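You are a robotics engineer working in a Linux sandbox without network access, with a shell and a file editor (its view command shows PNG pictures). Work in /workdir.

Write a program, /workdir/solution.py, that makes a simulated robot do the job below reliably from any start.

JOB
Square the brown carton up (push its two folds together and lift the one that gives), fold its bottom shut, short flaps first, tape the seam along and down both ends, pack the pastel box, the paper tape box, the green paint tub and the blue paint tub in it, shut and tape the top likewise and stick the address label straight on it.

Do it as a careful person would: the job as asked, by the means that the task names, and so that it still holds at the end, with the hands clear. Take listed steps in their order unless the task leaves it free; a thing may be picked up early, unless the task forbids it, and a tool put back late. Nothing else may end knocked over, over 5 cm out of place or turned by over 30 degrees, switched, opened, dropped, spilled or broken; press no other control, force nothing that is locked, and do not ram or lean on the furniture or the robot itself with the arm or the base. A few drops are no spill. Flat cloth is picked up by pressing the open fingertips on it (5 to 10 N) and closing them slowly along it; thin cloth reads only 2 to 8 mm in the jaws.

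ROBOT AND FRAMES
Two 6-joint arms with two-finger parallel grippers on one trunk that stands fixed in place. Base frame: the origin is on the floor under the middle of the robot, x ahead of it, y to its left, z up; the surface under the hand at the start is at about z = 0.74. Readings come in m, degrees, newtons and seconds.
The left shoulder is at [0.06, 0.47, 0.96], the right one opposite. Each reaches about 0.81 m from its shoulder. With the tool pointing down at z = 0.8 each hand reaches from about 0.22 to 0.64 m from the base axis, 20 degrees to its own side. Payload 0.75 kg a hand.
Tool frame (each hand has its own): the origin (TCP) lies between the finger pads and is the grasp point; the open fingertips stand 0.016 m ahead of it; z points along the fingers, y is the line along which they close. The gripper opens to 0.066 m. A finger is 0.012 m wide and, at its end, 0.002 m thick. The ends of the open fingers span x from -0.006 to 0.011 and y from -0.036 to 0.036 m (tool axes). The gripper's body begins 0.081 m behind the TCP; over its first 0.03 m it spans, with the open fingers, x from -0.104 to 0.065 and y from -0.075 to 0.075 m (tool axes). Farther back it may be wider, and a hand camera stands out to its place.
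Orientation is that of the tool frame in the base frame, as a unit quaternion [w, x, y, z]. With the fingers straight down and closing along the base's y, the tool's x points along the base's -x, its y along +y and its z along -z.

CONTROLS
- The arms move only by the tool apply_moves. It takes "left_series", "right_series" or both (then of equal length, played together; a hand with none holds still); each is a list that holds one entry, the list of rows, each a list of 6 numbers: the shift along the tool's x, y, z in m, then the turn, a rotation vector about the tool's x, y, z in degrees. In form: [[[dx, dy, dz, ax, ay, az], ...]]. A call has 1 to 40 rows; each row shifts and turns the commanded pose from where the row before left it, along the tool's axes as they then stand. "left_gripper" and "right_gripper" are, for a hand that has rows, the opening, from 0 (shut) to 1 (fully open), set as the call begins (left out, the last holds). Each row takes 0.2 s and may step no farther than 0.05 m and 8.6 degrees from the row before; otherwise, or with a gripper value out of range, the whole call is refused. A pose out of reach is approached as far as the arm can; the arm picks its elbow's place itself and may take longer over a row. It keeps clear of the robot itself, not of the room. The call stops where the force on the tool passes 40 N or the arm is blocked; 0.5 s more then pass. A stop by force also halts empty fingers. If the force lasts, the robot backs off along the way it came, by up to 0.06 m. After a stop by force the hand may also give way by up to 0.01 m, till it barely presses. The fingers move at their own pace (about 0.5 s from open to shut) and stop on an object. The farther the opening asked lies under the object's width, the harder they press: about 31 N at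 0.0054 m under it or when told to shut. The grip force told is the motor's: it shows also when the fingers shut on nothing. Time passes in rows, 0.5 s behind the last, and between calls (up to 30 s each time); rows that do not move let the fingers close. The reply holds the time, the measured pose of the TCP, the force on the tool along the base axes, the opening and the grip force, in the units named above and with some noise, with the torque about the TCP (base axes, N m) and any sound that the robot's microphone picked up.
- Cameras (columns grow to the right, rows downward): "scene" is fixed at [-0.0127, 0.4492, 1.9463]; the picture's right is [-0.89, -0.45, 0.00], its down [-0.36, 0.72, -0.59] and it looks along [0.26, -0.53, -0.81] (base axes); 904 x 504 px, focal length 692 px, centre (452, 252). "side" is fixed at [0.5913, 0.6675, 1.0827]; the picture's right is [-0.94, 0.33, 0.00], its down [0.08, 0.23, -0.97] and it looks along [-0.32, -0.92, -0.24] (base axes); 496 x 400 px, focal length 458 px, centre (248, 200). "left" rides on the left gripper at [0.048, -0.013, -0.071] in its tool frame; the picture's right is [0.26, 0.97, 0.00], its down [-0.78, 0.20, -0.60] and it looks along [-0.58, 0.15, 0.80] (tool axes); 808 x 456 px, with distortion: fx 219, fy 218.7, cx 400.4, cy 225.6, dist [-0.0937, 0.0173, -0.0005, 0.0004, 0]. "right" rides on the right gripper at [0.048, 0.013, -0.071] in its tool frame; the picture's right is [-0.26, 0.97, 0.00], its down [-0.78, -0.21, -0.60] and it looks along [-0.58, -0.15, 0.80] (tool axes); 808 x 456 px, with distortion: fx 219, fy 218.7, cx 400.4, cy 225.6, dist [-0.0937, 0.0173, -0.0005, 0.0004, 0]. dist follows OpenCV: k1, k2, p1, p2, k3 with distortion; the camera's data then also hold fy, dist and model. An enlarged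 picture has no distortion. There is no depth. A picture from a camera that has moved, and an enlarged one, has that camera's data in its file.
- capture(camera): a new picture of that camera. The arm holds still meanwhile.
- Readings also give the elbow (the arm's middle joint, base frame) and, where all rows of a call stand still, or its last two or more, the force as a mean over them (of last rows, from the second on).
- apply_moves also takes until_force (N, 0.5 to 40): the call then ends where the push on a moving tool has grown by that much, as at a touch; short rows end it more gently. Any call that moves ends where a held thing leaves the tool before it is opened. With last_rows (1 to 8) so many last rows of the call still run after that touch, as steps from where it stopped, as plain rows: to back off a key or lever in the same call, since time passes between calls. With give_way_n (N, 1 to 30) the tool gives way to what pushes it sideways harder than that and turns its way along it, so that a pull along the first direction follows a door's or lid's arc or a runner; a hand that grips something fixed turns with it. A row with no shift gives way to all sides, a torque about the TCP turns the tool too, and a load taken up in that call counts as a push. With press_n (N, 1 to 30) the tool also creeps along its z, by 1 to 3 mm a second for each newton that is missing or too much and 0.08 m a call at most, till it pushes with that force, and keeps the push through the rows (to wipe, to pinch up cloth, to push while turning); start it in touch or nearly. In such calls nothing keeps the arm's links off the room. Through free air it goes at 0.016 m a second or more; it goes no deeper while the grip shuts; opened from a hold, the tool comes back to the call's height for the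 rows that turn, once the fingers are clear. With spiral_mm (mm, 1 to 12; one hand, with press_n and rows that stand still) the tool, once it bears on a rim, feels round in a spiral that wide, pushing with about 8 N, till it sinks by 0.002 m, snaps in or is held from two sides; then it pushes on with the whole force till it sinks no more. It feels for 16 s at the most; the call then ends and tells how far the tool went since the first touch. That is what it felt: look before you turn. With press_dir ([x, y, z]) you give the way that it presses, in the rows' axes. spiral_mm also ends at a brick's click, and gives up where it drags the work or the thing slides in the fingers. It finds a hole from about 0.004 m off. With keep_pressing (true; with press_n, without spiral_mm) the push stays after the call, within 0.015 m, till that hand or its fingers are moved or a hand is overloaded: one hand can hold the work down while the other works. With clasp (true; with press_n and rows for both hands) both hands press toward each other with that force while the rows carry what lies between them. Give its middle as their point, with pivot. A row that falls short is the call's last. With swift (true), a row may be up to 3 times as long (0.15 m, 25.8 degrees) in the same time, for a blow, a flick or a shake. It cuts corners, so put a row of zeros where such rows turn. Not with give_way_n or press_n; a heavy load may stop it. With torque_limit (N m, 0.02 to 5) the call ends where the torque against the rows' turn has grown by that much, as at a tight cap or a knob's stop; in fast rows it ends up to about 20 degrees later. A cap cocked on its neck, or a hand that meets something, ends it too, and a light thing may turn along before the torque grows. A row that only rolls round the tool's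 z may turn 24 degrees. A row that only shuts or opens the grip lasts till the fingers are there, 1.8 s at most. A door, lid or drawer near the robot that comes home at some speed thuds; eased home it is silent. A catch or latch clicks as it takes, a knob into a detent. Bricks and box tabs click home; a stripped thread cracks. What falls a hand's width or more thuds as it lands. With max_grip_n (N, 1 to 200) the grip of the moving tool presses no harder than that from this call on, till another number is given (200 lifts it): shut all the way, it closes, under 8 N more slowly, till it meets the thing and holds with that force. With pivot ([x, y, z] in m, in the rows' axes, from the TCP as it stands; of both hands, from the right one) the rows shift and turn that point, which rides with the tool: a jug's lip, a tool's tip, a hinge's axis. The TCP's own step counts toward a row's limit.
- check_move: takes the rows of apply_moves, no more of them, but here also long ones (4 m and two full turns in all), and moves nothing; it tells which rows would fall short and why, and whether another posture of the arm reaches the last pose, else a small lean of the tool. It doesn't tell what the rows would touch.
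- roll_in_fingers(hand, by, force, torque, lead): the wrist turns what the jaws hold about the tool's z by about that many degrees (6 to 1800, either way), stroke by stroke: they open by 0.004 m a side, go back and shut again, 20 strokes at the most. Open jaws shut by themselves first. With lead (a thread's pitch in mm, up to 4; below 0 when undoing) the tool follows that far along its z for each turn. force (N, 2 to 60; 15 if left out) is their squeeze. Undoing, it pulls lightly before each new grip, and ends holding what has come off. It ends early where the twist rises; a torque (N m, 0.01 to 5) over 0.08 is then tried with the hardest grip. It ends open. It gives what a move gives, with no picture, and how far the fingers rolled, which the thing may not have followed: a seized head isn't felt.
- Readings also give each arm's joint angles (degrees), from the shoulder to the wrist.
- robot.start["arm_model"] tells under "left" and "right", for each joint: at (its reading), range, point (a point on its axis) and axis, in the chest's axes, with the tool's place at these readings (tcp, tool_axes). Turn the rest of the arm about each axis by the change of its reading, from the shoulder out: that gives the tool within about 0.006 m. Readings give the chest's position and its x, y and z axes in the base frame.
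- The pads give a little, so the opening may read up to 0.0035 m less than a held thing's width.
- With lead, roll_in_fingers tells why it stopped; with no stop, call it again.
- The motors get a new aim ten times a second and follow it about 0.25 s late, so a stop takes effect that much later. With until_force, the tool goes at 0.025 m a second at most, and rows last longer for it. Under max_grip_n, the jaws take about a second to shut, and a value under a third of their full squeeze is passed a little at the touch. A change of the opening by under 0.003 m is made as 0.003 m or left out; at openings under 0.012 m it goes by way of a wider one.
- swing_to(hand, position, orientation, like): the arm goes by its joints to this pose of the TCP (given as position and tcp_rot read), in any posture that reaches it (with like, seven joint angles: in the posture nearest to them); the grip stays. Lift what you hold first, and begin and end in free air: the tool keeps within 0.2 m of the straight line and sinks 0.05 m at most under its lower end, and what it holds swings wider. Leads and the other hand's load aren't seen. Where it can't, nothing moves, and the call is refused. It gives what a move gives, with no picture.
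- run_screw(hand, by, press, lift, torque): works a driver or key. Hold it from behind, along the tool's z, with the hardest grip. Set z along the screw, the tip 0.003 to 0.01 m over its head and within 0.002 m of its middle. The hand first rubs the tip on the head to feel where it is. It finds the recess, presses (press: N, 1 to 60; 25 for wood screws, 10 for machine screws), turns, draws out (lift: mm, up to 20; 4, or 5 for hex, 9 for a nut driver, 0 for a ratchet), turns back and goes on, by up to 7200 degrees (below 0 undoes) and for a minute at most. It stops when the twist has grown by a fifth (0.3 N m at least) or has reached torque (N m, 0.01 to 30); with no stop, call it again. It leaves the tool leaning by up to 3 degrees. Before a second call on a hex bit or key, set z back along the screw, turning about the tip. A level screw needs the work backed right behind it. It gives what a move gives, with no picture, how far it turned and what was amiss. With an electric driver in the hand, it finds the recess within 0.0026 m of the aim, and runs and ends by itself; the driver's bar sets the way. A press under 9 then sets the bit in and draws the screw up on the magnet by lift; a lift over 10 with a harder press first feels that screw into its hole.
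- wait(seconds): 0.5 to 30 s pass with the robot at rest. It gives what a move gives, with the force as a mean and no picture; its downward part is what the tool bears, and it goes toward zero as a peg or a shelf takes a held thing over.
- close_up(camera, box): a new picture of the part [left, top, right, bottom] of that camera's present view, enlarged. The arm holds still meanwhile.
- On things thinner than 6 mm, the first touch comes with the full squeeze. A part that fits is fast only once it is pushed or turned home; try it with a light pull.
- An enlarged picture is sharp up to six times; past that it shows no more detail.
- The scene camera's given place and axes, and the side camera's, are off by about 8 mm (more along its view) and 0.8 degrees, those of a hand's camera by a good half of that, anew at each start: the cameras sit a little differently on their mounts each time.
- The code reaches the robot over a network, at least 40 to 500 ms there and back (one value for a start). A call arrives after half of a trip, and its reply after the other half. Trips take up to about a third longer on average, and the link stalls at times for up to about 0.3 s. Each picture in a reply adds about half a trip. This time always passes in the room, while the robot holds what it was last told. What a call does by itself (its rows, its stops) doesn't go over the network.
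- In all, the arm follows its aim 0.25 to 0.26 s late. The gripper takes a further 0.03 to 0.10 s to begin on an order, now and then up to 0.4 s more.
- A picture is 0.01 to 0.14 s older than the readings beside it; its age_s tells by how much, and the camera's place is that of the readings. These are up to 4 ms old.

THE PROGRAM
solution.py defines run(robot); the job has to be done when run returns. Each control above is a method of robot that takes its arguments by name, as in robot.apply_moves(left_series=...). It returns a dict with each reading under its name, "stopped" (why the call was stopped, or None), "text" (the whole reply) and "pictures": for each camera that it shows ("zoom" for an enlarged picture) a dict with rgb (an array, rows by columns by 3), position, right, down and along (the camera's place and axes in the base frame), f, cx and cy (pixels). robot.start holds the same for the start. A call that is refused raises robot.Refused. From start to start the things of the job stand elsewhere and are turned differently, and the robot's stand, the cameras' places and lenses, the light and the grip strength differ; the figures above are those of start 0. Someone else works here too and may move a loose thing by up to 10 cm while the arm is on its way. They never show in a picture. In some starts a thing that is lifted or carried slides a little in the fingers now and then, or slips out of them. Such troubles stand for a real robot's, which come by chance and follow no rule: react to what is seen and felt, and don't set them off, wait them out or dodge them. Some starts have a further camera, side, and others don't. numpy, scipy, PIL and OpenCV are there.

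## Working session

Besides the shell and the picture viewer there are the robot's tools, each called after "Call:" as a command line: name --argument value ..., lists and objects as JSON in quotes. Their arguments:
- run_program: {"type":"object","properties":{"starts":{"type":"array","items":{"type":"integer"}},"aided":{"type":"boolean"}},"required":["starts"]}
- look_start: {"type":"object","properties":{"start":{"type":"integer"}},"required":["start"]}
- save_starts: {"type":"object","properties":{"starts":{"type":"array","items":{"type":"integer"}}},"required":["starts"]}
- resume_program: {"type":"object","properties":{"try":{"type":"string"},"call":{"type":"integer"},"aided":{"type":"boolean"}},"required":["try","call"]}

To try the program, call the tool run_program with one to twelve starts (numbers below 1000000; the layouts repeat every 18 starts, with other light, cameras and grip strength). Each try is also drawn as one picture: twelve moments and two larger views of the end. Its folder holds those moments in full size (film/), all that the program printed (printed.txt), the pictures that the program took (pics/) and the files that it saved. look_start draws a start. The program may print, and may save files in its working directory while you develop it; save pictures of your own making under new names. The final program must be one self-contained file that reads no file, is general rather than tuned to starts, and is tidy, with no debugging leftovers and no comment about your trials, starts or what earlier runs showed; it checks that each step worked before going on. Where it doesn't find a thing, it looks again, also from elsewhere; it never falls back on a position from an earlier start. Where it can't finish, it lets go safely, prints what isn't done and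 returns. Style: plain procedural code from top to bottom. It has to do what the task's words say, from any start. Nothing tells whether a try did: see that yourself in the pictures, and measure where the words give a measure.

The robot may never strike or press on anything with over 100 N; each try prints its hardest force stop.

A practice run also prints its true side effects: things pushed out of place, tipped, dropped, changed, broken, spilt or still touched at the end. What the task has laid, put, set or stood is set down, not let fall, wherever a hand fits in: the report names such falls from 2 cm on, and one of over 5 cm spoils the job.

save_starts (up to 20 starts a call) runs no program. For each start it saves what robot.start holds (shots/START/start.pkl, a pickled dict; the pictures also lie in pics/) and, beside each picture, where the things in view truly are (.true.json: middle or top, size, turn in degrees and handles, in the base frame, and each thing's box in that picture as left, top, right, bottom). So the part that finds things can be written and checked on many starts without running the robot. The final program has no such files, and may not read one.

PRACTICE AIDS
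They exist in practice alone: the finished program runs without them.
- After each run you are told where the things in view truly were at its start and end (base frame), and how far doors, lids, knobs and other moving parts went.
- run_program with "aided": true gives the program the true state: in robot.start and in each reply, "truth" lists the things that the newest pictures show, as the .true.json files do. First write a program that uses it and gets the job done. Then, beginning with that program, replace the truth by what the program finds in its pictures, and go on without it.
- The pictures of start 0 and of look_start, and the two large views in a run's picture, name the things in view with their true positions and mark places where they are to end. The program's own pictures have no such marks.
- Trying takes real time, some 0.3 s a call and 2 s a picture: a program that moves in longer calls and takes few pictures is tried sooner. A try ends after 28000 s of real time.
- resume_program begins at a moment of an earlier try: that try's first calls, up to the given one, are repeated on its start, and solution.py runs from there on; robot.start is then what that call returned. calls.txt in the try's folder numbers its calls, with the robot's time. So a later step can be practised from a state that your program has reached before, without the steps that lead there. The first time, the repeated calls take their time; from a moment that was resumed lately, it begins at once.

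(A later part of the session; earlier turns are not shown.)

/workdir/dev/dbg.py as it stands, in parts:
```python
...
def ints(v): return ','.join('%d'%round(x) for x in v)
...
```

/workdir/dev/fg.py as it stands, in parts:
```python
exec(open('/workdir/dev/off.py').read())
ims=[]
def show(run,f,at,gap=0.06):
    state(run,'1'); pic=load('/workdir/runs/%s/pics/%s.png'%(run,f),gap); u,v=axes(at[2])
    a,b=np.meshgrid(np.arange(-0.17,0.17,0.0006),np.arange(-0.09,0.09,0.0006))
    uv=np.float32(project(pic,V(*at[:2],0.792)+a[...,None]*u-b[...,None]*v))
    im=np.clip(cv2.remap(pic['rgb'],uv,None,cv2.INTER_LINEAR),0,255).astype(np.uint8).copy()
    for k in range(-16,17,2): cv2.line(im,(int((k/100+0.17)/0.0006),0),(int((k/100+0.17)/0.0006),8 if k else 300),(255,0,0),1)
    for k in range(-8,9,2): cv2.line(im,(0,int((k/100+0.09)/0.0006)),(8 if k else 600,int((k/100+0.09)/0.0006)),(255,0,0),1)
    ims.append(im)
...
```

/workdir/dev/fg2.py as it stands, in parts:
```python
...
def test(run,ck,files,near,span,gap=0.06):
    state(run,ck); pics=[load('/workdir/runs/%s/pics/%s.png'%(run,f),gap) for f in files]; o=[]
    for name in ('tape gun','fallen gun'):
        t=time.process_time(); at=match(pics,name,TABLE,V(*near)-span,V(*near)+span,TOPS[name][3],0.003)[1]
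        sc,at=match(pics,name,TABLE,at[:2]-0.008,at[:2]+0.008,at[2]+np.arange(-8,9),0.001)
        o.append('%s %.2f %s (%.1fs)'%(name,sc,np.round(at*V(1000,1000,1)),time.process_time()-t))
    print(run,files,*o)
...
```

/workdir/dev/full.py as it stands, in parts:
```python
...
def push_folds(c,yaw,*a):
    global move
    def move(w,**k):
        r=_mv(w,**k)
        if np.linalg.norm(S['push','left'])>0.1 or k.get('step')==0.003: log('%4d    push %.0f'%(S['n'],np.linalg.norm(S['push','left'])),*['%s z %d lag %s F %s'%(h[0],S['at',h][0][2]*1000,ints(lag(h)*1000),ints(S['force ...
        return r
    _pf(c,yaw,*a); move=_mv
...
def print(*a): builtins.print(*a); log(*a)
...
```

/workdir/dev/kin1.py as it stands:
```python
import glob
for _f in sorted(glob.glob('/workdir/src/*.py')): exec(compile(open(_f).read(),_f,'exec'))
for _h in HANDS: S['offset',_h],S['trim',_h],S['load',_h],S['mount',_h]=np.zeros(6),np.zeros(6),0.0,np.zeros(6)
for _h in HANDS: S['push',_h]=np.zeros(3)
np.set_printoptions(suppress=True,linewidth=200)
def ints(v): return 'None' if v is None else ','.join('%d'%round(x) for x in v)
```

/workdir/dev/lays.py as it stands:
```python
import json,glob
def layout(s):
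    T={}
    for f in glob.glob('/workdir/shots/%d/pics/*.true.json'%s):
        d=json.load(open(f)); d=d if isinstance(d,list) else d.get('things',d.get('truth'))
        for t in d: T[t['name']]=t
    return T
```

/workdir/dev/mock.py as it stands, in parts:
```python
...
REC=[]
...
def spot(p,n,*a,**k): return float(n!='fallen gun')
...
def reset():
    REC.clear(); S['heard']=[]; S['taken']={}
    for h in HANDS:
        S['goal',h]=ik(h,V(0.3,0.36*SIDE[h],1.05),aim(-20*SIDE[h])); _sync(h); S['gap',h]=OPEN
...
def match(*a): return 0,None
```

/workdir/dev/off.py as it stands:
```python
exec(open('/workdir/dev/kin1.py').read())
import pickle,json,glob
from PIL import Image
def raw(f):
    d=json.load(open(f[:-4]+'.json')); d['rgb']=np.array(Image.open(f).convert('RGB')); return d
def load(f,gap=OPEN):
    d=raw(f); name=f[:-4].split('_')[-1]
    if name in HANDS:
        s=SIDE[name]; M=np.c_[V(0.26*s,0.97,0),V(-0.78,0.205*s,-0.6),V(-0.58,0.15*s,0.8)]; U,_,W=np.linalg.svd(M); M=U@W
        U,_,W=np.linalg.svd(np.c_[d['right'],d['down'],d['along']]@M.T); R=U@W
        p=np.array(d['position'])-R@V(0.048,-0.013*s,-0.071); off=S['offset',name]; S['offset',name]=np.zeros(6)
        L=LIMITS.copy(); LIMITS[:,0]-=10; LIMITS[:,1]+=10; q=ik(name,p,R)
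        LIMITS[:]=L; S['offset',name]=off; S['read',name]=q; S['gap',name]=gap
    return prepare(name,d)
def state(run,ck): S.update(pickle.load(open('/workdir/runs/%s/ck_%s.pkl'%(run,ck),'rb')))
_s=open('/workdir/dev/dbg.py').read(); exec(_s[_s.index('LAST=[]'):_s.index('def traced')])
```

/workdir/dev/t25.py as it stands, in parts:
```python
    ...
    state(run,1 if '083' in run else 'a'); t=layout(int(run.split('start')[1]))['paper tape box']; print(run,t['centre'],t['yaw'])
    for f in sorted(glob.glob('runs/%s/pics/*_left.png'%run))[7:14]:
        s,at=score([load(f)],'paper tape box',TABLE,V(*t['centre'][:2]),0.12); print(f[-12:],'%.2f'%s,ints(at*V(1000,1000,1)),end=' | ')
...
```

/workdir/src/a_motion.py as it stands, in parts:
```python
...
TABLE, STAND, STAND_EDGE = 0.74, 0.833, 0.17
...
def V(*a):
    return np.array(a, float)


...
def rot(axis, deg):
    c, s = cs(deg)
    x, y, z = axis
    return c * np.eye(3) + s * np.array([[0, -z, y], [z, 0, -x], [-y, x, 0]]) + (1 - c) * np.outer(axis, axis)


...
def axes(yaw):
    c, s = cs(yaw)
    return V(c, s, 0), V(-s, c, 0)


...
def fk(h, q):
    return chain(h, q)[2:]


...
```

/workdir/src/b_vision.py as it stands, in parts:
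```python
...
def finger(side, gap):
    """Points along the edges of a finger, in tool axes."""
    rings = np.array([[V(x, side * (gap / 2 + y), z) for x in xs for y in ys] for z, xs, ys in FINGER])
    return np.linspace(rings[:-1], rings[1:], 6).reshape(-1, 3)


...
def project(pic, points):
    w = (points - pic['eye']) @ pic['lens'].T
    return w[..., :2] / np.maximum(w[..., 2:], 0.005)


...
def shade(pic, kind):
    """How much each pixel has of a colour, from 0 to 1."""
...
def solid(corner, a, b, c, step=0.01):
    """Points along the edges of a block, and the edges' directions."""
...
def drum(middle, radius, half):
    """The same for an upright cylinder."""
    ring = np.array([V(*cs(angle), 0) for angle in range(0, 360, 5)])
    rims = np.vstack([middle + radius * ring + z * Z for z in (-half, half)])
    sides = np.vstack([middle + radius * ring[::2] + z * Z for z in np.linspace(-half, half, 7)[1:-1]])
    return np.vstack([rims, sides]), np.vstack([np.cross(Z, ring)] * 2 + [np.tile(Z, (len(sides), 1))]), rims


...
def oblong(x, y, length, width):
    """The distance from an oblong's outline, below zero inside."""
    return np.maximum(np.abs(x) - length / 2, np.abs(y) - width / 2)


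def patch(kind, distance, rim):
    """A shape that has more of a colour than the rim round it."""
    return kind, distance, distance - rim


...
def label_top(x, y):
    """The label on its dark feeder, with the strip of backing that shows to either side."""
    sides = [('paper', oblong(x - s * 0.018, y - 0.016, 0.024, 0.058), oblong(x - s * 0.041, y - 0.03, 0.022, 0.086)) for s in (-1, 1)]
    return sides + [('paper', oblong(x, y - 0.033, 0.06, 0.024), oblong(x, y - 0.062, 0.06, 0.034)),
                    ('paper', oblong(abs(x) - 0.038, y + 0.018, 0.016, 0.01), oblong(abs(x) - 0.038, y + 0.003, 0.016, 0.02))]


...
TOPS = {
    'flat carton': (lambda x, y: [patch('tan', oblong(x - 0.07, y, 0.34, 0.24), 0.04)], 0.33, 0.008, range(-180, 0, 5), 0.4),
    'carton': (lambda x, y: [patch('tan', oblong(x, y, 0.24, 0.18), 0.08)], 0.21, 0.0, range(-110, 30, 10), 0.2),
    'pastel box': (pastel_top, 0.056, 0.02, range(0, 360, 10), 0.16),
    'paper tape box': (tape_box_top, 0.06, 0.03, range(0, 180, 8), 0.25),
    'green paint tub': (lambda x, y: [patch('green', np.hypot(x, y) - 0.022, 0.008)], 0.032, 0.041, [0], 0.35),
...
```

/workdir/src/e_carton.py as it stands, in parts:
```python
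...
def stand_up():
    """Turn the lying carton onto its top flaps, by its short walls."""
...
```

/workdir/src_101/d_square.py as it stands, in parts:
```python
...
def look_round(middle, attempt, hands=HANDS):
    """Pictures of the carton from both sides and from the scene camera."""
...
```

```bash
cd /workdir && echo ---155; sed -n '/== 12/,$p' runs/103_start155/log.txt | cut -c1-190; echo ---158; sed -n '/== 5/,/MARK 6/p' runs/103_start158/log.txt | grep -v " roll \|hang\|fit" | cut -c1-190; echo ---160; sed -n '/== 5/,/MARK 6/p' runs/103_start160/log.txt | grep -v "hang\| fit" | cut -c1-210 | head -48
```

```text
---155
== 12 stick the label on
 623   match address label 0.55 477,22,-82 err -4,-3,-9
 625   match address label 0.56 477,21,-82 err -4,-4,-9
 633   label off 396,12,949 yaw -74.0 tilt 29 [0.926, 0.971] in tool 14,-4,45 on box -24,142,157 46 gap 0.30 lag 0,1,0
 636   fit 0.69 346,-123 -29.9 92.3 98.4 91.9
 636 see_carton 95 90 -> [98.388, 91.86]
       B  345,-119,792 yaw 151 tilt 90 lw 87.2 | B l? r95 f? b90 | T l101 r101 f90 b91
MARK 12 674 t 1850
== 13 put the tape gun back
 677   match tape gun 0.67 367,-609,13 err -6,-5,0
       B  345,-119,792 yaw 151 tilt 90 lw 87.2 | B l? r? f? b90 | T l101 r101 f90 b91
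MARK g13 677 t 1859
 682   label end 365,-98,845 yaw -111.0 tilt 1 [0.844, 0.845] in tool -218,-408,205 on box 4,31,53 9 gap 65.70 lag 1,0,0
       T pastel box 406,-133,757 yaw 62.0 tilt 0 [0.747, 0.767]
       T paper tape box 351,-102,759 yaw 61.0 tilt 0 [0.743, 0.774]
       T green paint tub 364,-81,794 yaw 135.0 tilt 0 [0.773, 0.814]
       T blue paint tub 340,-123,794 yaw 128.0 tilt 0 [0.773, 0.814]
END call 682 t 1881
---158
== 5 tape the bottom
 243   match tape gun 0.65 445,-547,14 err 6,4,2
 253 see_carton 95 52 -> [55.474, 54.665]
 295 >> apply_moves  heard: snap
 300 lay_tape -> True
       B taped 313,-122,861 yaw -16 tilt 90 lw 87.9 | B l98 r97 f90 b91 | T l? r? f? b1
       gun in tool 49,-17,44 tilt 89 [0.98, 1.312]
       T blue tape gun 431,-553,769 yaw 14.0 tilt 0 [0.74, 0.798]
 317 see_carton 95 90 -> [70.329, 33.761]
 319   match tape gun 0.66 438,-550,15 err 7,3,1
 329 see_carton 95 33.761 -> [65.131, 49.201]
 370 >> apply_moves  heard: snap
 375 lay_tape -> True
       B taped 313,-122,861 yaw -16 tilt 90 lw 88.0 | B l98 r97 f90 b91 | T l? r? f? b1
       gun in tool 45,-16,48 tilt 89 [0.983, 1.314]
       T blue tape gun 427,-552,769 yaw 14.0 tilt 0 [0.74, 0.798]
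 388 see_carton 95 90 -> [79.158, 87.507]
       B  313,-122,861 yaw -16 tilt 90 lw 88.0 | B l98 r97 f90 b91 | T l1 r? f0 b?
MARK 6 388 t 1201
---160
== 5 tape the bottom
 267   match tape gun 0.65 341,-549,-2 err -7,-1,1
 277 see_carton 95 52 -> [55.322, 52.355]
 288    roll 130,-45,110 - lag 1,-2,3 g 21.8 true 133,-6,-46 pry 1 sw -0 box 6,8
 290    roll 130,-45,110 - lag 2,-2,-2 g 21.8 true 133,-4,-51 pry 1 sw -1 box 6,8
 293    roll 90,-31,110 R lag 8,-3,-3 g 22.4 true 116,-5,-48 pry 5 sw -1 box 5,8
 294    roll 90,-13,110 - lag 6,-5,3 g 22.4 true 117,-4,-26 pry 5 sw -2 box 5,8
 295    roll 86,-11,110 R lag 6,-3,2 g 22.7 true 117,-3,-26 pry 7 sw -1 box 5,8
 296    roll 86,5,110 - lag 6,-3,2 g 22.7 true 116,-4,-9 pry 7 sw -1 box 5,8
 297    roll 82,7,110 R lag 9,-3,-4 g 23.0 true 116,-3,-14 pry 7 sw -2 box 5,8
 298    roll 86,26,95 - lag 1,-1,-2 g 21.8 true 92,0,18 pry 2 sw -2 box 5,8
 300    roll 86,26,95 - lag 0,-2,3 g 21.8 true 91,-4,25 pry 2 sw 0 box 5,8
 303    roll 63,12,87 R lag 0,-1,2 g 21.8 true 65,-1,11 pry 1 sw 0 box 5,8
 304    roll 40,12,82 RR lag 0,-1,1 g 21.8 true 42,-4,11 pry 1 sw 1 box 5,8
 312    roll 12,12,78 RR lag -1,-1,1 g 21.8 true 14,-1,11 pry 1 sw 1 box 5,5
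 313    roll -16,12,73 R lag 1,0,1 g 21.8 true -13,-1,11 pry 1 sw 1 box 5,5
 314    roll -44,12,67 RR lag 2,-1,0 g 21.8 true -39,-1,12 pry 1 sw 0 box 5,5
 315    roll -72,12,58 RR lag -1,-1,1 g 21.8 true -72,-1,12 pry 1 sw 0 box 6,4
 316    roll -100,12,50 R lag -1,-2,0 g 21.8 true -100,-3,12 pry 1 sw 1 box 6,4
 317    roll -112,12,48 - lag -3,-3,-6 g 21.8 true -119,-4,2 pry 0 sw 1 box 6,4
 318    roll -135,-14,36 - lag 1,-2,0 g 21.6 true -138,-2,-19 pry -0 sw 1 box 6,4
 320    roll -135,-14,36 - lag -1,-1,0 g 21.6 true -148,-2,-12 pry 0 sw 1 box 6,4
 322    roll -106,-19,36 - lag 0,1,0 g 21.6 true -116,0,-14 pry 0 sw 1 box 6,4
 323    roll -102,-16,36 - lag -1,0,-2 g 21.8 true -116,0,-17 pry -1 sw 1 box 6,4
 324    roll -98,-13,36 - lag -2,-2,0 g 22.1 true -116,-1,-15 pry -1 sw 1 box 6,4
 325    roll -94,-11,36 - lag -4,-1,-1 g 22.1 true -114,1,-13 pry -2 sw 1 box 6,4
 326    roll -90,-8,36 - lag -4,-1,-3 g 22.4 true -115,2,-15 pry -3 sw 0 box 6,4
 327    roll -86,-5,36 - lag -3,-1,-3 g 23.0 true -114,5,-18 pry -5 sw -0 box 6,4
 328    roll -84,-30,36 - lag -4,-1,-2 g 23.0 true -114,2,-42 pry -5 sw 1 box 6,4
 329 >> apply_moves  heard: snap
 329    roll -84,-30,44 S lag -5,-1,-3 g 23.0 true -116,4,-40 pry -5 sw 0 box 5,3
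 330    roll -150,-25,44 - lag -2,0,0 g 23.0 true -176,2,-29 pry -5 sw 1 box 5,3
 334 lay_tape -> False
       B taped 320,-122,861 yaw -17 tilt 90 lw 87.2 | B l94 r99 f90 b91 | T l0 r? f? b1
       gun in tool 42,-16,52 tilt 91 [0.985, 1.314]
 338 >> apply_moves  right hand out of reach, approached as far as the arm can: row 14 (row 14: the arm would meet the robot's body
       T blue tape gun 339,-559,769 yaw 4.0 tilt 0 [0.74, 0.798]
 348 see_carton 95 90 -> [90.697, 79.729]
 350   match tape gun 0.66 332,-560,5 err -7,-1,1
 360 see_carton 95 79.729 -> [95.414, 81.149]
 371    roll 130,-45,110 - lag 0,-3,4 g 21.8 true 134,-3,-46 pry 1 sw -0 box 6,6
 373    roll 130,-45,110 - lag 2,-4,1 g 21.8 true 135,-2,-49 pry 1 sw -1 box 6,6
 375    roll 90,-31,110 - lag 5,-4,-1 g 22.7 true 117,-5,-47 pry 6 sw -0 box 6,6
 376    roll 86,-29,110 R lag 7,-4,-1 g 22.7 true 116,-5,-45 pry 6 sw -1 box 6,6
 377    roll 86,-11,110 R lag 6,-4,0 g 23.0 true 117,-4,-28 pry 7 sw -1 box 6,6
 378    roll 86,5,110 R lag 6,-4,0 g 23.0 true 117,-4,-12 pry 7 sw -1 box 5,6
 379    roll 86,26,95 - lag 0,0,-2 g 21.8 true 92,1,18 pry 2 sw -1 box 5,7
 381    roll 86,26,95 - lag 0,-1,1 g 21.8 true 90,-1,23 pry 2 sw 0 box 5,7
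```

View /workdir/pics/a.png

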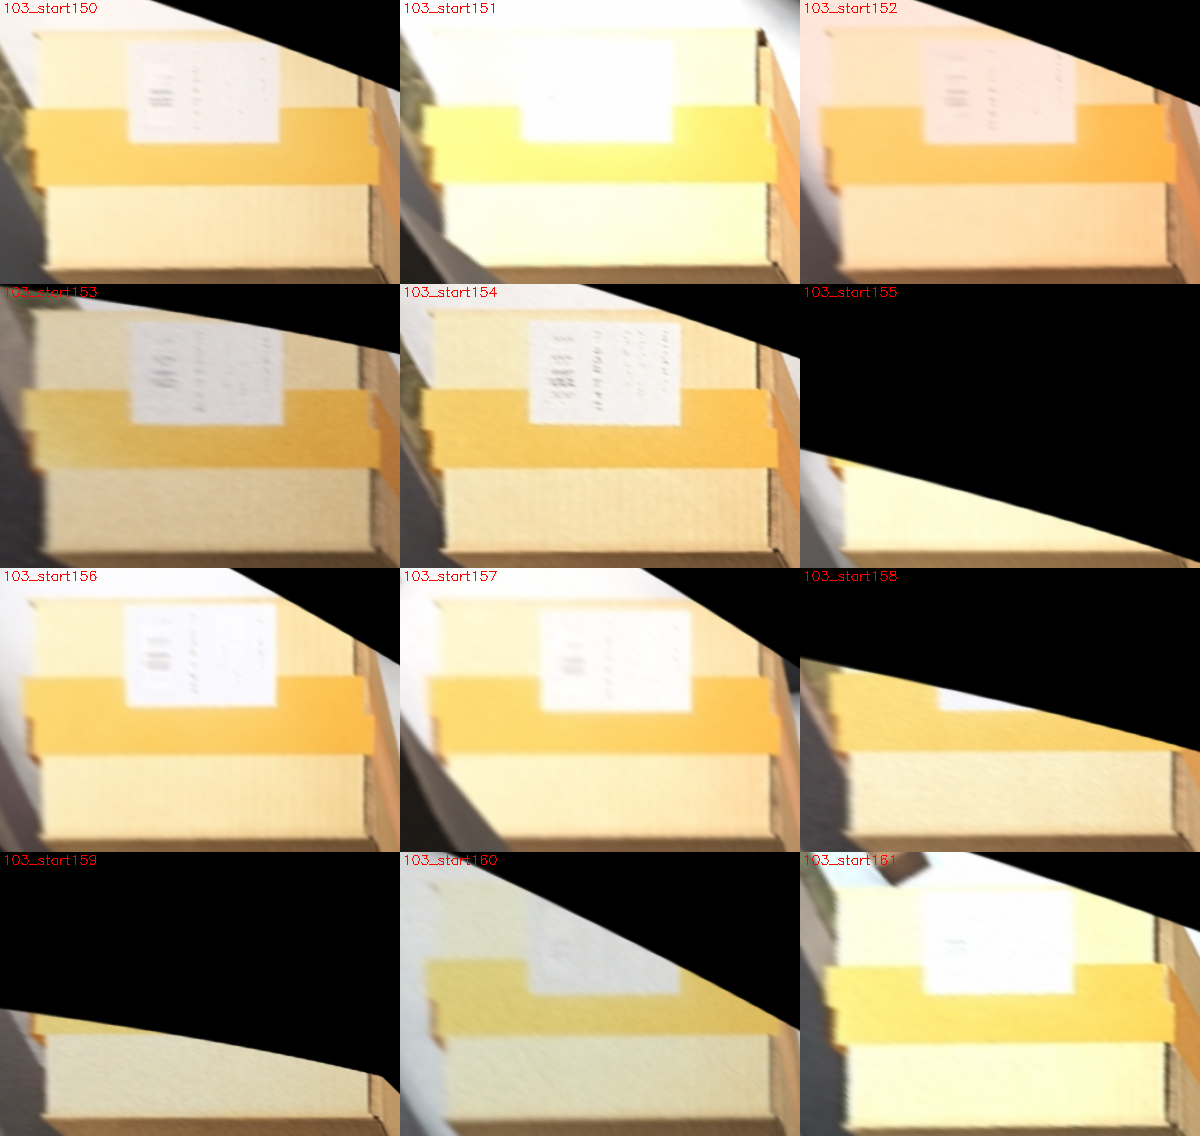

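```bash
cd /workdir && grep -n "address label" runs/103_start155/log.txt | cut -c1-120; ls runs/103_start155/pics | tail -32 | grep png | tr '\n' ' '; ls runs/103_start158/*.png; grep -B1 "see_carton" runs/103_start158/log.txt | grep fit | tr '\n' '|'; echo; for r in runs/103_start*; do grep -A3 "see_carton 95 90" $r/log.txt | grep -o "\[.*\]" | tr '\n' ' '; echo; done; grep -h "match address label" runs/10[13]_*/log.txt runs/098_*/log.txt | awk '{print $NF}' | awk -F, '{print $3}' | sort -n | uniq -c | tr '\n' ' '
```

```text
185: 623   match address label 0.55 477,22,-82 err -4,-3,-9
186: 625   match address label 0.56 477,21,-82 err -4,-4,-9
610_left.png 611_scene.png 620_right.png 629_right.png 650_right.png 674_left.png 675_right.png 676_scene.png 681_left.png 683_left.png 691_left.png 693_right.png 694_scene.png 732_right.png 733_zoom.png 735_right.png runs/103_start158/film.png
runs/103_start158/fit_0317_c.png
runs/103_start158/fit_0388_c.png
 193   fit 0.78 300,-141 -88.1 89.6 4.4 5.9| 215   fit 0.74 301,-141 -88.8 91.0 -1.9 5.3| 227   fit 0.79 314,-119 -15.6 86.8 0.5 -0.3| 241   fit 0.66 314,-121 -15.5 87.6 54.7 55.0| 253   fit 0.70 314,-122 -15.8 88.1 55.5 54.7| 317   fit 0.53 312,-119 -15.4 88.7 64.9 85.3| 329   fit 0.62 313,-121 -16.0 88.5 65.1 49.2| 388   fit 0.54 311,-119 -14.8 89.4 79.2 87.5| 397   fit 0.60 312,-120 -14.9 87.9 80.3 90.0| 417   fit 0.85 311,-126 -0.2 92.2 1.4 3.8| 433   fit 0.67 339,-133 -27.3 92.1 -47.9 -47.0| 517   fit 0.65 339,-133 -27.3 92.0 -47.8 -46.9| 548   fit 0.69 338,-133 -28.1 91.9 -47.3 -46.9| 565   fit 0.78 339,-133 -28.2 92.5 56.3 55.0| 578   fit 0.84 339,-134 -28.5 92.7 56.5 53.2| 634   fit 0.70 337,-130 -29.1 92.7 88.4 87.5| 654   fit 0.57 337,-129 -28.8 92.2 64.8 64.0|
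[78.198, 89.179] [80.414, 89.693] [0.853, 3.689] [88.371, 90.078] [81.4, 98.605] 
[86.139, 87.873] [83.211, 68.593] [0.92, 1.28] [89.164, 84.335] [86.417, 93.043] 
[82.001, 81.162] [82.23, 87.414] [-1.274, -4.9] [87.303, 84.898] [85.086, 92.91] 
[82.387, 83.509] [82.73, 84.015] [1.9, 0.687] [85.716, 87.041] [95.749, 67.621] 
[85.409, 90.784] [84.424, 84.005] [1.407, 2.912] [87.07, 85.647] [93.482, 94.65] 
[77.586, 98.766] [80.499, 100.805] [2.395, -0.596] [90.667, 86.956] [98.388, 91.86] 
[89.443, 90.526] [88.857, 91.136] [2.059, 0.723] [86.021, 84.861] [98.491, 82.618] 
[83.534, 97.501] [86.766, 95.237] [1.981, 3.177] [89.033, 86.902] [82.761, 80.753] 
[70.329, 33.761] [79.158, 87.507] [80.28, 89.994] [1.428, 3.771] [88.354, 87.451] [64.758, 64.026] 
[82.156, 84.997] [89.864, 95.386] [1.462, 4.177] [88.91, 85.419] [87.728, 86.904] 
[90.697, 79.729] [93.747, 80.637] [104.216, 80.429] [2.401, 2.38] [91.727, 85.618] [84.489, 77.019] 
[79.72, 90.679] [79.965, 90.354] [1.402, 4.433] [88.966, 85.367] [94.066, 93.99] 
      2 -9      11 -1      13 0       4 1       1 2 
```

```bash
cd /workdir && cat > dev/lb2.py <<'EOF'
exec(open('/workdir/dev/off.py').read())
run='103_start155'; state(run,'11'); ims=[]
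for f in ('681_left','683_left'):
    pic=load('/workdir/runs/%s/pics/%s.png'%(run,f)); at=V(0.477,0.022,-82)
    print(f,[(y,round(float(match([pic],'address label',TABLE,at[:2]-0.012,at[:2]+0.012,[y],0.001)[0]),3)) for y in range(-90,-64,2)])
    a,b=np.meshgrid(np.arange(-0.1,0.1,0.0005),np.arange(-0.07,0.11,0.0005)); u,v=axes(-73)
    uv=np.float32(project(pic,V(0.477,0.022,0.815)+a[...,None]*u+b[...,None]*v))
    if f[2]=='3':
        ims.append(np.clip(cv2.remap(pic['rgb'],uv,None,cv2.INTER_LINEAR),0,255).astype(np.uint8))
        ims.append(np.repeat(np.uint8(255*cv2.remap(shade(pic,'paper'),uv,None,cv2.INTER_LINEAR))[...,None],3,2))
top=np.hstack(ims); raw_=cv2.resize(np.array(Image.open('/workdir/runs/%s/pics/683_left.png'%run).convert('RGB')),(638,360))
top=np.hstack([top,raw_]); f=cv2.imread('/workdir/runs/103_start158/fit_0317_c.png')[...,::-1]
W=max(top.shape[1],f.shape[1]); pad=lambda i:np.pad(i,((0,0),(0,W-i.shape[1]),(0,0)))
cv2.imwrite('/workdir/pics/a.png',np.vstack([pad(top),pad(f)])[...,::-1])
EOF
python3 dev/lb2.py; sed -n '/== 1 /,/== 3/p' runs/103_start155/log.txt | cut -c1-130 | grep -v push | head -30; python3 - <<'EOF'
import pickle
for k in ('2','4','8','11'):
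    S=pickle.load(open('/workdir/runs/103_start155/ck_%s.pkl'%k,'rb')); t=S['truth'].get('address label'); print(k,S['seen','address label'],t and (t['centre'],t['yaw']))
EOF
```

```text
681_left [(-90, 0.454), (-88, 0.487), (-86, 0.523), (-84, 0.543), (-82, 0.548), (-80, 0.542), (-78, 0.519), (-76, 0.483), (-74, 0.449), (-72, 0.437), (-70, 0.423), (-68, 0.408), (-66, 0.392)]
683_left [(-90, 0.462), (-88, 0.493), (-86, 0.53), (-84, 0.554), (-82, 0.561), (-80, 0.555), (-78, 0.532), (-76, 0.496), (-74, 0.462), (-72, 0.45), (-70, 0.435), (-68, 0.418), (-66, 0.402)]
== 1 set the goods aside
  41   match tape gun 0.58 369,-608,6 err -9,-5,-4
  41   match fallen gun 0.33 367,-600,25 err -11,3,15
  44   match tape gun 0.68 372,-609,10 err -6,-6,0
MARK 2 151 t 368
== 2 square the carton up
 156   fit 0.96 452,-231 -95.1 2.0
 156 find_lying -> [[0.452, -0.231, 0.74], -95.145, 1.964]
 171   fit 0.97 333,-165 -93.6 1.6
 171 find_lying -> [[0.333, -0.165, 0.74], -93.553, 1.609]
 199   match flat carton 0.40 336,-162,-94 err 0,2,-2
 199   fit 0.86 336,-168 -92.9 84.5
 199   fit 0.42 336,-165 -92.6 32.7
 199   fit 0.87 336,-168 -92.9 84.3
 199   fit 0.87 336,-168 -92.9 84.5
 199 find_lying -> [[0.336, -0.168, 0.74], -92.909, 84.46]
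       B  336,-171,813 yaw -92 tilt 0 lw 83.6 | B l0 r0 f? b0 | T l0 r0 f? b0
MARK 3 199 t 533
== 3 stand it bottom up
2 [ 4.74e-01  3.80e-02 -9.00e+01] ([0.473, 0.043, 0.815], -87.0)
4 [ 4.74e-01  3.80e-02 -9.00e+01] ([0.481, 0.025, 0.815], -73.0)
8 [ 4.74e-01  3.80e-02 -9.00e+01] ([0.481, 0.025, 0.815], -73.0)
11 [ 4.74e-01  3.80e-02 -9.00e+01] ([0.481, 0.025, 0.815], -73.0)
```

View /workdir/pics/a.png

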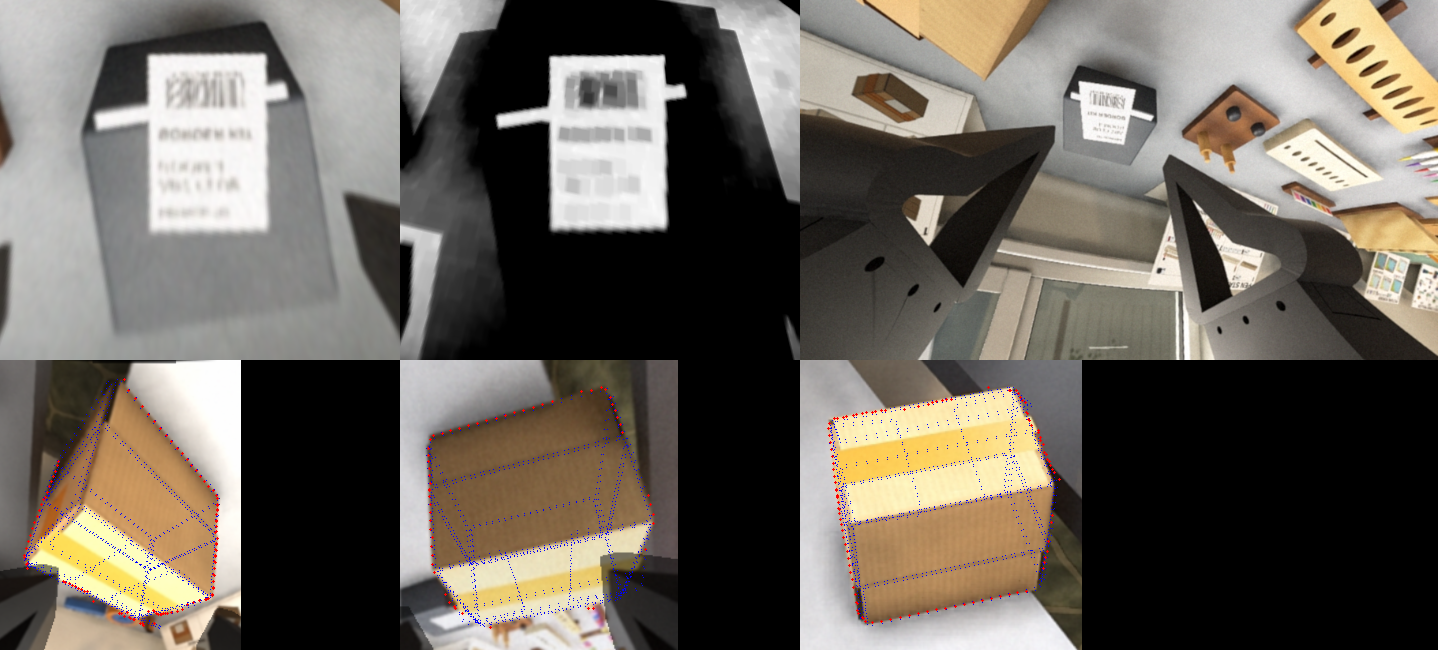

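```bash
cd /workdir && python3 - <<'EOF'
import pickle,glob
for run in sorted(glob.glob('/workdir/runs/10[13]_*')+glob.glob('/workdir/runs/09[58]_*')):
    o=[]
    for k in ('1','2','3','4','5','6','7','8','9','10','11'):
        try: S=pickle.load(open(run+'/ck_%s.pkl'%k,'rb'))
        except Exception: continue
        t=S['truth'].get('address label')
        if t and (not o or abs(t['yaw']-o[-1][2])>0.5 or max(abs(a-b) for a,b in zip(t['centre'],o[-1][1]))>0.0015): o.append((k,t['centre'],t['yaw']))
    if len(o)>1: print(run[-12:],int(run.split('start')[1])%18,o)
EOF
cat dev/t21.py; sed -n '/== 3/,/== 4/p' runs/103_start155/log.txt | cut -c1-130; ls runs/103_start155/film | tr '\n' ' '
```

```text
103_start155 11 [('1', [0.473, 0.043, 0.815], -87.0), ('4', [0.481, 0.025, 0.815], -73.0)]
exec(open('/workdir/dev/mock.py').read())
def lab(*a):pass
mark=log=lab
from lays import layout
LAB=[V(*layout(s)['address label']['centre'][:2],layout(s)['address label']['yaw']) for s in range(18)]
B={'kit':(V(0.4,0.37,0),0.5,0.4,0.787),'pil':(V(0.6,0.38,0),0.2,0.4,0.815),'gun':(V(0.41,-0.49,10),0.31,0.13,0.795)}
for k,l in enumerate(LAB):
    B['f%d'%k]=(l+0.038*axes(l[2])[1],0.12,0.118,0.815); B['l%d'%k]=(l,0.06,0.09,0.816)
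for a,b in [(WORK[ON_FLAPS],WORK[ON_BOTTOM])]:
    WORK[ON_FLAPS],WORK[ON_BOTTOM]=V(*a),V(*b); reset(); print(a,b)
    T=lambda f,*a,**k:trial(f.__name__,f,*a,blocks=k.get('B',B)); NG={k:v for k,v in B.items() if k!='gun'}
    T(push_folds,V(0.32,-0.13,TABLE),-90,2,0); look_round(V(0.32,-0.17,0.79),0)
    S['tube']=V(0.32,-0.13,TABLE),-90,78; T(stand_up); T(find_carton,0,0); T(fold_short); T(find_carton,0,0); T(bring_carton,0,0); T(fold_long,0); T(find_carton,0,0)
    S['seen','tape gun']=V(0.41,-0.55,10); T(take_gun,B=NG); T(find_carton,95,52,('left',)); T(lay_tape); T(lay_gun,S['gun home'],B=NG); T(find_carton,0,0)
    T(flip); T(find_carton,0,0); T(splay); T(find_carton,0,0); rest('left')
    for n in PACKING: S['seen',n]=V(*GOODS[n][3],90); T(pack,n)
    T(find_carton,0,0); T(fold_short); T(find_carton,0,0); T(fold_long,-47); T(find_carton,0,0); T(take_gun,B=NG); T(find_carton,95,52,('left',)); T(lay_tape); T(lay_gun,S['gun home'],B=NG); T(find_carton,0,0)
    if 1:
      for k,l in enumerate(LAB):
        find_carton(0,0); REC.clear(); S['seen','address label']=l; _d=drive
        def drive(paths,grip={},**o): _d(paths,{h:max(g,0.0004) for h,g in grip.items()})
        trial('label %d'%k,stick_label,blocks={'kit':B['kit'],'pil':B['pil'],'f':B['f%d'%k],'box':(b,0.207,0.147,0.838)}); drive=_d
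# left/right clearance while the label is laid
_d=drive; MIN=[1]
def drive(paths,grip={},**o):
    _d(paths,grip)
    if 'lay_label' in [f.name for f in __import__('traceback').extract_stack()]:
        A=hand_points('left',S['goal','left'],S['gap','left']); Bq=hand_points('right',S['goal','right'],S['gap','right'])
        MIN.append(np.linalg.norm(A[:,None]-Bq[None],axis=2).min())
for k in (0,3,7,11):
    find_carton(0,0); S['seen','address label']=LAB[k]; MIN[:]=[]; stick_label(); print(k,ints(np.array(MIN)*1000))
== 3 stand it bottom up
 219   fit 0.86 298,-140 -93.0 89.9 3.6 1.3
 219 see_carton 0 0 -> [3.596, 1.34]
       B  298,-136,861 yaw -92 tilt 90 lw 89.6 | B l0 r0 f0 b0 | T l0 r0 f? b?
MARK 4 219 t 597
== 4 fold the bottom shut
00_0s.png 01_82s.png 02_159s.png 03_310s.png 04_567s.png 05_707s.png 06_933s.png 07_1148s.png 08_1446s.png 09_1547s.png 10_1728s.png 11_1882s.png 
```

```bash
cd /workdir && python3 - <<'EOF'
import pickle
for k in ('2','3','4'):
    S=pickle.load(open('/workdir/runs/103_start155/ck_%s.pkl'%k,'rb')); t=S['truth'].get('address label'); print(k,t and (t['centre'],t['yaw']),S.get('tube'),S['seen','tape gun'])
EOF
cat > dev/t33.py <<'EOF'
exec(open('/workdir/dev/mock.py').read())
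from lays import layout
LAB=[V(*layout(s)['address label']['centre'][:2],layout(s)['address label']['yaw']) for s in range(18)]
print([ (k,ints(l*V(1000,1000,1))) for k,l in enumerate(LAB)])
def dense(h,q,gap):
    p,R=fk(h,q); parts=[solid(V(-0.035,-0.075,-0.11),0.055*X,0.15*Y,0.029*Z,0.005)[0],solid(V(0.04,-0.034,-0.09),0.028*X,0.068*Y,0.035*Z,0.005)[0],solid(V(-0.104,-0.021,-0.12),0.06*X,0.042*Y,0.025*Z,0.005)[0],np.vstack([finger(-1,gap),finger(1,gap)]),drum(V(0,0,-0.16),0.035,0.05)[0]]
    return [k@R.T+p for k in parts]
def near(l):
    best=(1,)
    for n,(h,q,gap,_,st) in enumerate(REC):
        if h!='left': continue
        for name,P in zip(('rail','cam','housing','finger','body'),dense(h,q,gap)):
            x,y,z=((P-V(*l[:2],0))@rot(Z,l[2])).T; d=np.maximum(oblong(x,y,0.06,0.09),z-0.816); i=d.argmin()
            if d[i]<best[0]: best=(d[i],name,n,len(REC),ints(P[i]*1000))
    REC.clear(); return '%d %s'%(best[0]*1000,best[1:])
for k,c,yaw in ((11,V(0.333,-0.165,TABLE),-93.5),(11,V(0.32,-0.165,TABLE),-90),(11,V(0.305,-0.165,TABLE),-90),(11,V(0.305,-0.165,TABLE),-94),(11,V(0.305,-0.165,TABLE),-86),(1,V(0.34,-0.13,TABLE),-94),(13,V(0.34,-0.13,TABLE),-94),(16,V(0.34,-0.13,TABLE),-94),(15,V(0.34,-0.13,TABLE),-94)):
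    reset(); look_round(V(0.32,-0.17,0.79),0); REC.clear(); push_folds(c,yaw,2,0); a=near(LAB[k]); look_round(V(0.32,-0.17,0.79),0); REC.clear()
    S['tube']=c+0.003*X,yaw,84; stand_up(); print(k,c[:2],yaw,'push',a,'stand',near(LAB[k]))
EOF
python3 dev/t33.py; for r in runs/10[13]_*; do echo -n "$(grep "find_lying ->" $r/log.txt | tail -1 | sed 's/.*-> //') "; done
```

```text
2 ([0.473, 0.043, 0.815], -87.0) None [ 0.372 -0.609 10.   ]
3 ([0.473, 0.043, 0.815], -87.0) (array([ 0.33585642, -0.16802893,  0.74      ]), np.float64(-92.90884178263833), np.float64(84.45992896343688)) [ 0.372 -0.609 10.   ]
4 ([0.481, 0.025, 0.815], -73.0) (array([ 0.33585642, -0.16802893,  0.74      ]), np.float64(-92.90884178263833), np.float64(84.45992896343688)) [ 0.372 -0.609 10.   ]
[(0, '504,0,-90'), (1, '492,73,-83'), (2, '595,95,-61'), (3, '533,210,-113'), (4, '520,45,-90'), (5, '564,133,-94'), (6, '555,85,-92'), (7, '535,93,-66'), (8, '517,156,-127'), (9, '592,110,-91'), (10, '574,93,-66'), (11, '473,43,-87'), (12, '525,83,-97'), (13, '488,72,-109'), (14, '563,50,-96'), (15, '536,-5,-87'), (16, '515,79,-84'), (17, '572,9,-84')]
11 [ 0.333 -0.165] -93.5 push -2 ('housing', 56, 210, '438,18,813') stand -7 ('housing', 42, 204, '440,45,809')
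11 [ 0.32  -0.165] -90 push 11 ('housing', 192, 210, '416,59,824') stand 9 ('housing', 33, 206, '417,78,809')
11 [ 0.305 -0.165] -90 push 25 ('housing', 193, 211, '401,68,836') stand 23 ('housing', 34, 207, '402,93,809')
11 [ 0.305 -0.165] -94 push 11 ('housing', 192, 210, '416,52,824') stand 7 ('housing', 40, 204, '419,76,822')
11 [ 0.305 -0.165] -86 push 40 ('housing', 32, 212, '390,-1,842') stand 40 ('housing', 53, 209, '387,49,848')
1 [ 0.34 -0.13] -94 push 0 ('housing', 25, 211, '449,58,815') stand -7 ('housing', 43, 204, '452,87,809')
13 [ 0.34 -0.13] -94 push -2 ('housing', 25, 211, '447,60,813') stand -7 ('housing', 43, 204, '449,75,809')
16 [ 0.34 -0.13] -94 push 16 ('housing', 193, 211, '452,93,832') stand 11 ('housing', 33, 204, '454,112,809')
15 [ 0.34 -0.13] -94 push 38 ('housing', 114, 211, '449,59,828') stand 50 ('housing', 57, 204, '451,71,860')
[[0.329, -0.117, 0.74], -90.804, 80.395] [[0.315, -0.147, 0.74], -87.983, 84.852] [[0.315, -0.121, 0.74], -89.144, 87.835] [[0.314, -0.098, 0.74], -87.107, 88.653] [[0.315, -0.135, 0.74], -89.861, 83.242] [[0.326, -0.165, 0.74], -90.892, 90.292] [[0.331, -0.132, 0.74], -91.647, 80.049] [[0.319, -0.126, 0.74], -89.825, 86.291] [[0.32, -0.148, 0.74], -90.366, 85.047] [[0.316, -0.145, 0.74], -86.116, 79.203] [[0.322, -0.134, 0.74], -88.726, 83.984] [[0.324, -0.129, 0.74], -90.381, 79.667] [[0.314, -0.183, 0.74], -93.714, 81.271] [[0.319, -0.123, 0.74], -89.486, 83.012] [[0.304, -0.181, 0.74], -94.157, 82.656] [[0.327, -0.142, 0.74], -90.176, 84.509] [[0.328, -0.121, 0.74], -91.23, 79.902] [[0.336, -0.168, 0.74], -92.909, 84.46] [[0.332, -0.127, 0.74], -91.692, 77.057] [[0.323, -0.144, 0.74], -87.249, 83.243] [[0.327, -0.143, 0.74], -88.388, 84.217] [[0.32, -0.15, 0.74], -84.471, 85.281] [[0.329, -0.143, 0.74], -89.202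, 78.854] [[0.314, -0.172, 0.74], -91.022, 74.438] 
```

```bash
cd /workdir && cat > dev/lb3.py <<'EOF'
exec(open('/workdir/dev/off.py').read())
TOPS['face']=(lambda x,y: label_top(x,y)[:3],)+TOPS['address label'][1:]
TOPS['whole']=(lambda x,y: [patch('paper',oblong(x,y,0.06,0.09),0.008)],)+TOPS['address label'][1:]
for d in sorted(glob.glob('/workdir/runs/10[13]_*')):
    run=d.split('/')[-1]
    try: state(run,'11')
    except Exception: continue
    t=S['truth'].get('address label'); fs=sorted(glob.glob(d+'/pics/*_left.png'))
    if not t: continue
    pic=load(fs[-2]); o=[]; tr=V(*t['centre'][:2],t['yaw'])
    sc=spot([pic],'address label'); at=S['seen','address label']; o.append('%.2f %s'%(sc,ints((at-tr)*V(1000,1000,1))))
    for n in ('face','whole'):
        s2,a2=match([pic],n,TABLE,at[:2]-0.012,at[:2]+0.012,at[2]+np.arange(-15,15.1,1),0.001); o.append('%s %.2f %s'%(n,s2,ints((a2-tr)*V(1000,1000,1))))
    print(run,' | '.join(o))
EOF
python3 dev/lb3.py
```

```text
101_start118 0.68 -3,-2,0 | face 0.73 -2,-2,0 | whole 0.62 -3,-2,0
101_start124 0.64 -7,-1,0 | face 0.70 -7,-1,0 | whole 0.63 -6,-1,0
101_start129 0.60 -8,2,-1 | face 0.66 -9,2,-1 | whole 0.59 -8,1,0
101_start134 0.68 -4,3,0 | face 0.72 -5,3,1 | whole 0.65 -4,3,0
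101_start138 0.64 9,0,1 | face 0.70 9,0,1 | whole 0.60 8,0,1
101_start139 0.62 -2,3,-1 | face 0.69 -3,3,0 | whole 0.62 -2,3,-1
101_start143 0.63 3,-1,1 | face 0.69 3,-1,0 | whole 0.60 3,-1,0
101_start144 0.69 -4,-5,0 | face 0.73 -4,-5,1 | whole 0.64 -4,-5,0
101_start146 0.64 -5,3,1 | face 0.69 -6,3,0 | whole 0.61 -5,3,1
101_start149 0.63 1,-5,0 | face 0.69 0,-5,0 | whole 0.62 1,-5,0
103_start150 0.61 4,-3,-1 | face 0.67 4,-3,-1 | whole 0.57 5,-4,-1
103_start151 0.69 -4,3,0 | face 0.73 -4,3,0 | whole 0.63 -5,3,0
103_start152 0.63 -3,0,0 | face 0.69 -4,1,0 | whole 0.62 -3,0,0
103_start153 0.63 -1,0,0 | face 0.69 -1,0,0 | whole 0.62 0,0,0
103_start154 0.64 -2,-4,0 | face 0.70 -2,-4,0 | whole 0.61 -2,-4,0
103_start155 0.56 -4,-4,-9 | face 0.64 -4,-6,-3 | whole 0.58 -1,-6,0
103_start156 0.62 9,1,1 | face 0.67 8,1,1 | whole 0.58 8,1,1
103_start157 0.57 0,1,-1 | face 0.61 0,1,-1 | whole 0.58 0,1,-1
103_start158 0.66 -3,6,0 | face 0.71 -4,6,-1 | whole 0.65 -3,6,0
103_start159 0.62 6,2,0 | face 0.68 5,2,0 | whole 0.60 6,2,0
103_start160 0.61 -6,-1,0 | face 0.67 -7,-1,0 | whole 0.59 -6,-1,0
103_start161 0.63 4,-2,0 | face 0.68 4,-2,-1 | whole 0.59 4,-2,0
```

```bash
cd /workdir && sed -n '/== 2/,/MARK 3/p' runs/103_start161/log.txt | cut -c1-200 | grep -v " fit \|match"; echo; sed -n '/== 2/,/MARK 3/p' runs/103_start152/log.txt | cut -c1-200 | grep -v " fit \|match" | tail -16; grep -h -B3 -A1 "see_hang -> False" runs/103_start156/log.txt | cut -c1-150; for r in runs/10[13]_*; do grep -h "roll -[0-9]*,-[0-9]*,36 .*R" $r/log.txt | awk '{printf "%s g%s  ", $3, $8}'; echo; done | head -30
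```

```text
== 2 square the carton up
 154 find_lying -> [[0.391, -0.185, 0.74], -87.875, 2.085]
 170 find_lying -> [[0.325, -0.132, 0.74], -89.235, 1.894]
 179    push 0 l z 755 lag 2,1,2 F 3,1,2 r z 762 lag 1,-3,0 F -2,-2,0
 180    push 5 l z 755 lag 2,1,1 F -3,14,4 r z 763 lag 0,0,2 F 6,-7,0
 181    push 9 l z 755 lag 0,0,1 F 0,15,4 r z 762 lag -1,0,1 F -3,-13,2
 182 >> apply_moves stopped in row 3 (right hand): the force on the tool passed its limit at 40 N (the readings are from
 185 >> swing_to stopped (right hand): the force on the tool passed its limit at 40 N (the readings are from after th
 185    push 14 l z 755 lag -5,-3,1 F 2,0,1 r z 762 lag -1,0,0 F -1,-1,0
       B pushed 328,-136,746 yaw -89 tilt 0 lw 2.0 | B l0 r? f0 b? | T l0 r? f0 b?
 193 find_lying -> [[0.329, -0.069, 0.74], -88.859, 2.339]
 198 find_lying -> [[0.329, -0.069, 0.74], -88.772, 2.353]
 216 find_lying -> [[0.323, -0.124, 0.74], -89.676, 1.893]
 225    push 0 l z 754 lag 6,6,1 F 4,5,8 r z 763 lag -1,0,0 F -2,0,-2
 226    push 6 l z 754 lag -1,2,1 F 3,8,7 r z 763 lag -3,1,0 F 4,-9,-2
 227    push 10 l z 754 lag -2,2,1 F 1,16,10 r z 763 lag -3,2,0 F 2,-15,-2
 228    push 15 l z 754 lag -3,3,0 F 1,28,12 r z 764 lag -4,3,1 F 5,-24,-4
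 229    push 15 l z 754 lag -3,2,0 F -1,29,12 r z 776 lag -3,3,1 F -1,-22,0
 230    push 11 l z 754 lag -3,2,0 F -2,22,11 r z 793 lag -3,3,1 F 3,-14,0
 231    push 7 l z 754 lag -3,2,1 F -1,13,10 r z 817 lag -3,1,1 F 1,-9,0
 232    push 3 l z 754 lag -3,1,1 F -5,12,9 r z 836 lag -3,0,0 F 2,-6,-1
       B pushed 312,-189,812 yaw -91 tilt 0 lw 74.3 | B l0 r? f? b0 | T l0 r0 f? b0
 244 find_lying -> [[0.314, -0.172, 0.74], -91.022, 74.438]
       B  312,-189,812 yaw -91 tilt 0 lw 74.3 | B l0 r0 f? b0 | T l0 r0 f? b0
MARK 3 244 t 579

 207    push 14 l z 757 lag -6,-4,2 F -5,24,7 r z 765 lag -1,1,1 F -3,-20,-4
       B pushed 310,-197,746 yaw -91 tilt 0 lw 2.0 | B l0 r? f0 b0 | T l0 r0 f? b?
 215 find_lying -> [[0.309, -0.127, 0.74], -91.495, 2.906]
 220 find_lying -> [[0.309, -0.128, 0.74], -91.588, 2.957]
 229    push 0 l z 755 lag 0,2,2 F -2,4,4 r z 765 lag 0,0,0 F -3,0,-1
 230    push 6 l z 755 lag -3,0,1 F 2,8,3 r z 763 lag 0,1,0 F -2,-7,-2
 231    push 10 l z 755 lag -3,0,1 F 0,16,7 r z 763 lag 0,2,1 F 1,-14,0
 232    push 15 l z 755 lag -3,0,0 F 1,26,7 r z 764 lag -2,3,1 F 0,-21,0
 233    push 15 l z 755 lag -3,0,0 F 1,25,7 r z 776 lag -1,3,1 F 0,-22,-1
 234    push 11 l z 755 lag -3,-1,0 F -4,24,10 r z 794 lag -1,2,3 F -2,-14,2
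 235    push 7 l z 755 lag -2,-1,1 F 2,8,6 r z 818 lag 1,2,2 F 4,-11,2
 236    push 3 l z 755 lag -2,-1,1 F 1,5,3 r z 838 lag 2,1,1 F 3,-7,0
       B pushed 306,-188,813 yaw -94 tilt 0 lw 82.9 | B l0 r? f0 b0 | T l0 r0 f? b0
 248 find_lying -> [[0.304, -0.181, 0.74], -94.157, 82.656]
       B  306,-188,813 yaw -94 tilt 0 lw 82.9 | B l0 r0 f? b0 | T l0 r0 f? b0
MARK 3 248 t 616
 356    roll -112,11,48 - lag -3,-2,-5 g 21.6 true -108,-11,6 pry 1 sw 1 box -8,1
 357    roll -135,-14,36 - lag -1,-3,-1 g 21.6 true -134,-11,-16 pry -0 sw 1 box -8,1
 358   fit 0.33 -67,-16 -0.0 49.0
 358 see_hang -> False
        hang -57,-15,-8 50.0
-102,-16,36 g22.3  -100,-41,36 g22.6  -102,-16,36 g22.6  -100,-41,36 g22.6  
-102,-16,36 g22.0  -100,-41,36 g22.2  -98,-13,36 g22.6  -96,-38,36 g22.6  
-98,-13,36 g22.0  -96,-38,36 g22.0  
-94,-11,36 g23.0  -92,-35,36 g23.0  -98,-13,36 g23.0  -96,-38,36 g23.0  
-106,-19,36 g22.0  -104,-44,36 g22.1  -106,-19,36 g22.0  -104,-44,36 g22.1  

-94,-11,36 g22.8  -92,-35,36 g22.8  -102,-16,36 g22.4  -100,-41,36 g22.8  
-106,-19,36 g21.9  -104,-44,36 g22.2  -102,-16,36 g22.5  -100,-41,36 g22.5  
-94,-11,36 g22.7  -92,-35,36 g23.0  -98,-13,36 g23.0  -96,-38,36 g23.0  
-98,-13,36 g21.8  -96,-38,36 g22.1  -102,-16,36 g22.1  -100,-41,36 g22.1  
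-102,-16,36 g22.3  -100,-41,36 g22.7  -102,-16,36 g22.3  -100,-41,36 g22.3  
-98,-13,36 g22.6  -96,-38,36 g22.6  -98,-13,36 g22.9  -96,-38,36 g22.9  
-94,-11,36 g22.2  -92,-35,36 g22.3  -102,-16,36 g22.2  -100,-41,36 g22.3  
-94,-11,36 g22.7  -92,-35,36 g22.7  -102,-16,36 g22.5  -100,-41,36 g22.9  
-106,-19,36 g22.0  -104,-44,36 g22.0  -106,-19,36 g22.0  -104,-44,36 g22.0  
-90,-8,36 g22.8  -88,-32,36 g22.8  -102,-16,36 g22.0  -96,-38,36 g22.8  
-98,-13,36 g22.0  -96,-38,36 g22.0  -106,-19,36 g22.1  -104,-44,36 g22.1  
-106,-19,36 g21.9  -104,-44,36 g21.9  -102,-16,36 g22.2  -100,-41,36 g22.2  
-106,-19,36 g22.1  -104,-44,36 g22.3  -106,-19,36 g22.1  -104,-44,36 g22.3  
-86,-5,36 g23.9  -84,-30,36 g23.9  -94,-11,36 g23.1  -92,-35,36 g23.1  
-102,-16,36 g21.8  -100,-41,36 g22.1  -98,-13,36 g21.8  -96,-38,36 g22.1  -106,-19,36 g22.1  -104,-44,36 g22.1  
-90,-8,36 g23.1  -88,-32,36 g23.1  -98,-13,36 g23.1  -96,-38,36 g23.1  
-86,-5,36 g23.0  -84,-30,36 g23.2  -98,-13,36 g23.0  -96,-38,36 g23.0  
-102,-16,36 g22.3  -96,-38,36 g22.8  -98,-13,36 g22.8  -96,-38,36 g22.8  
```

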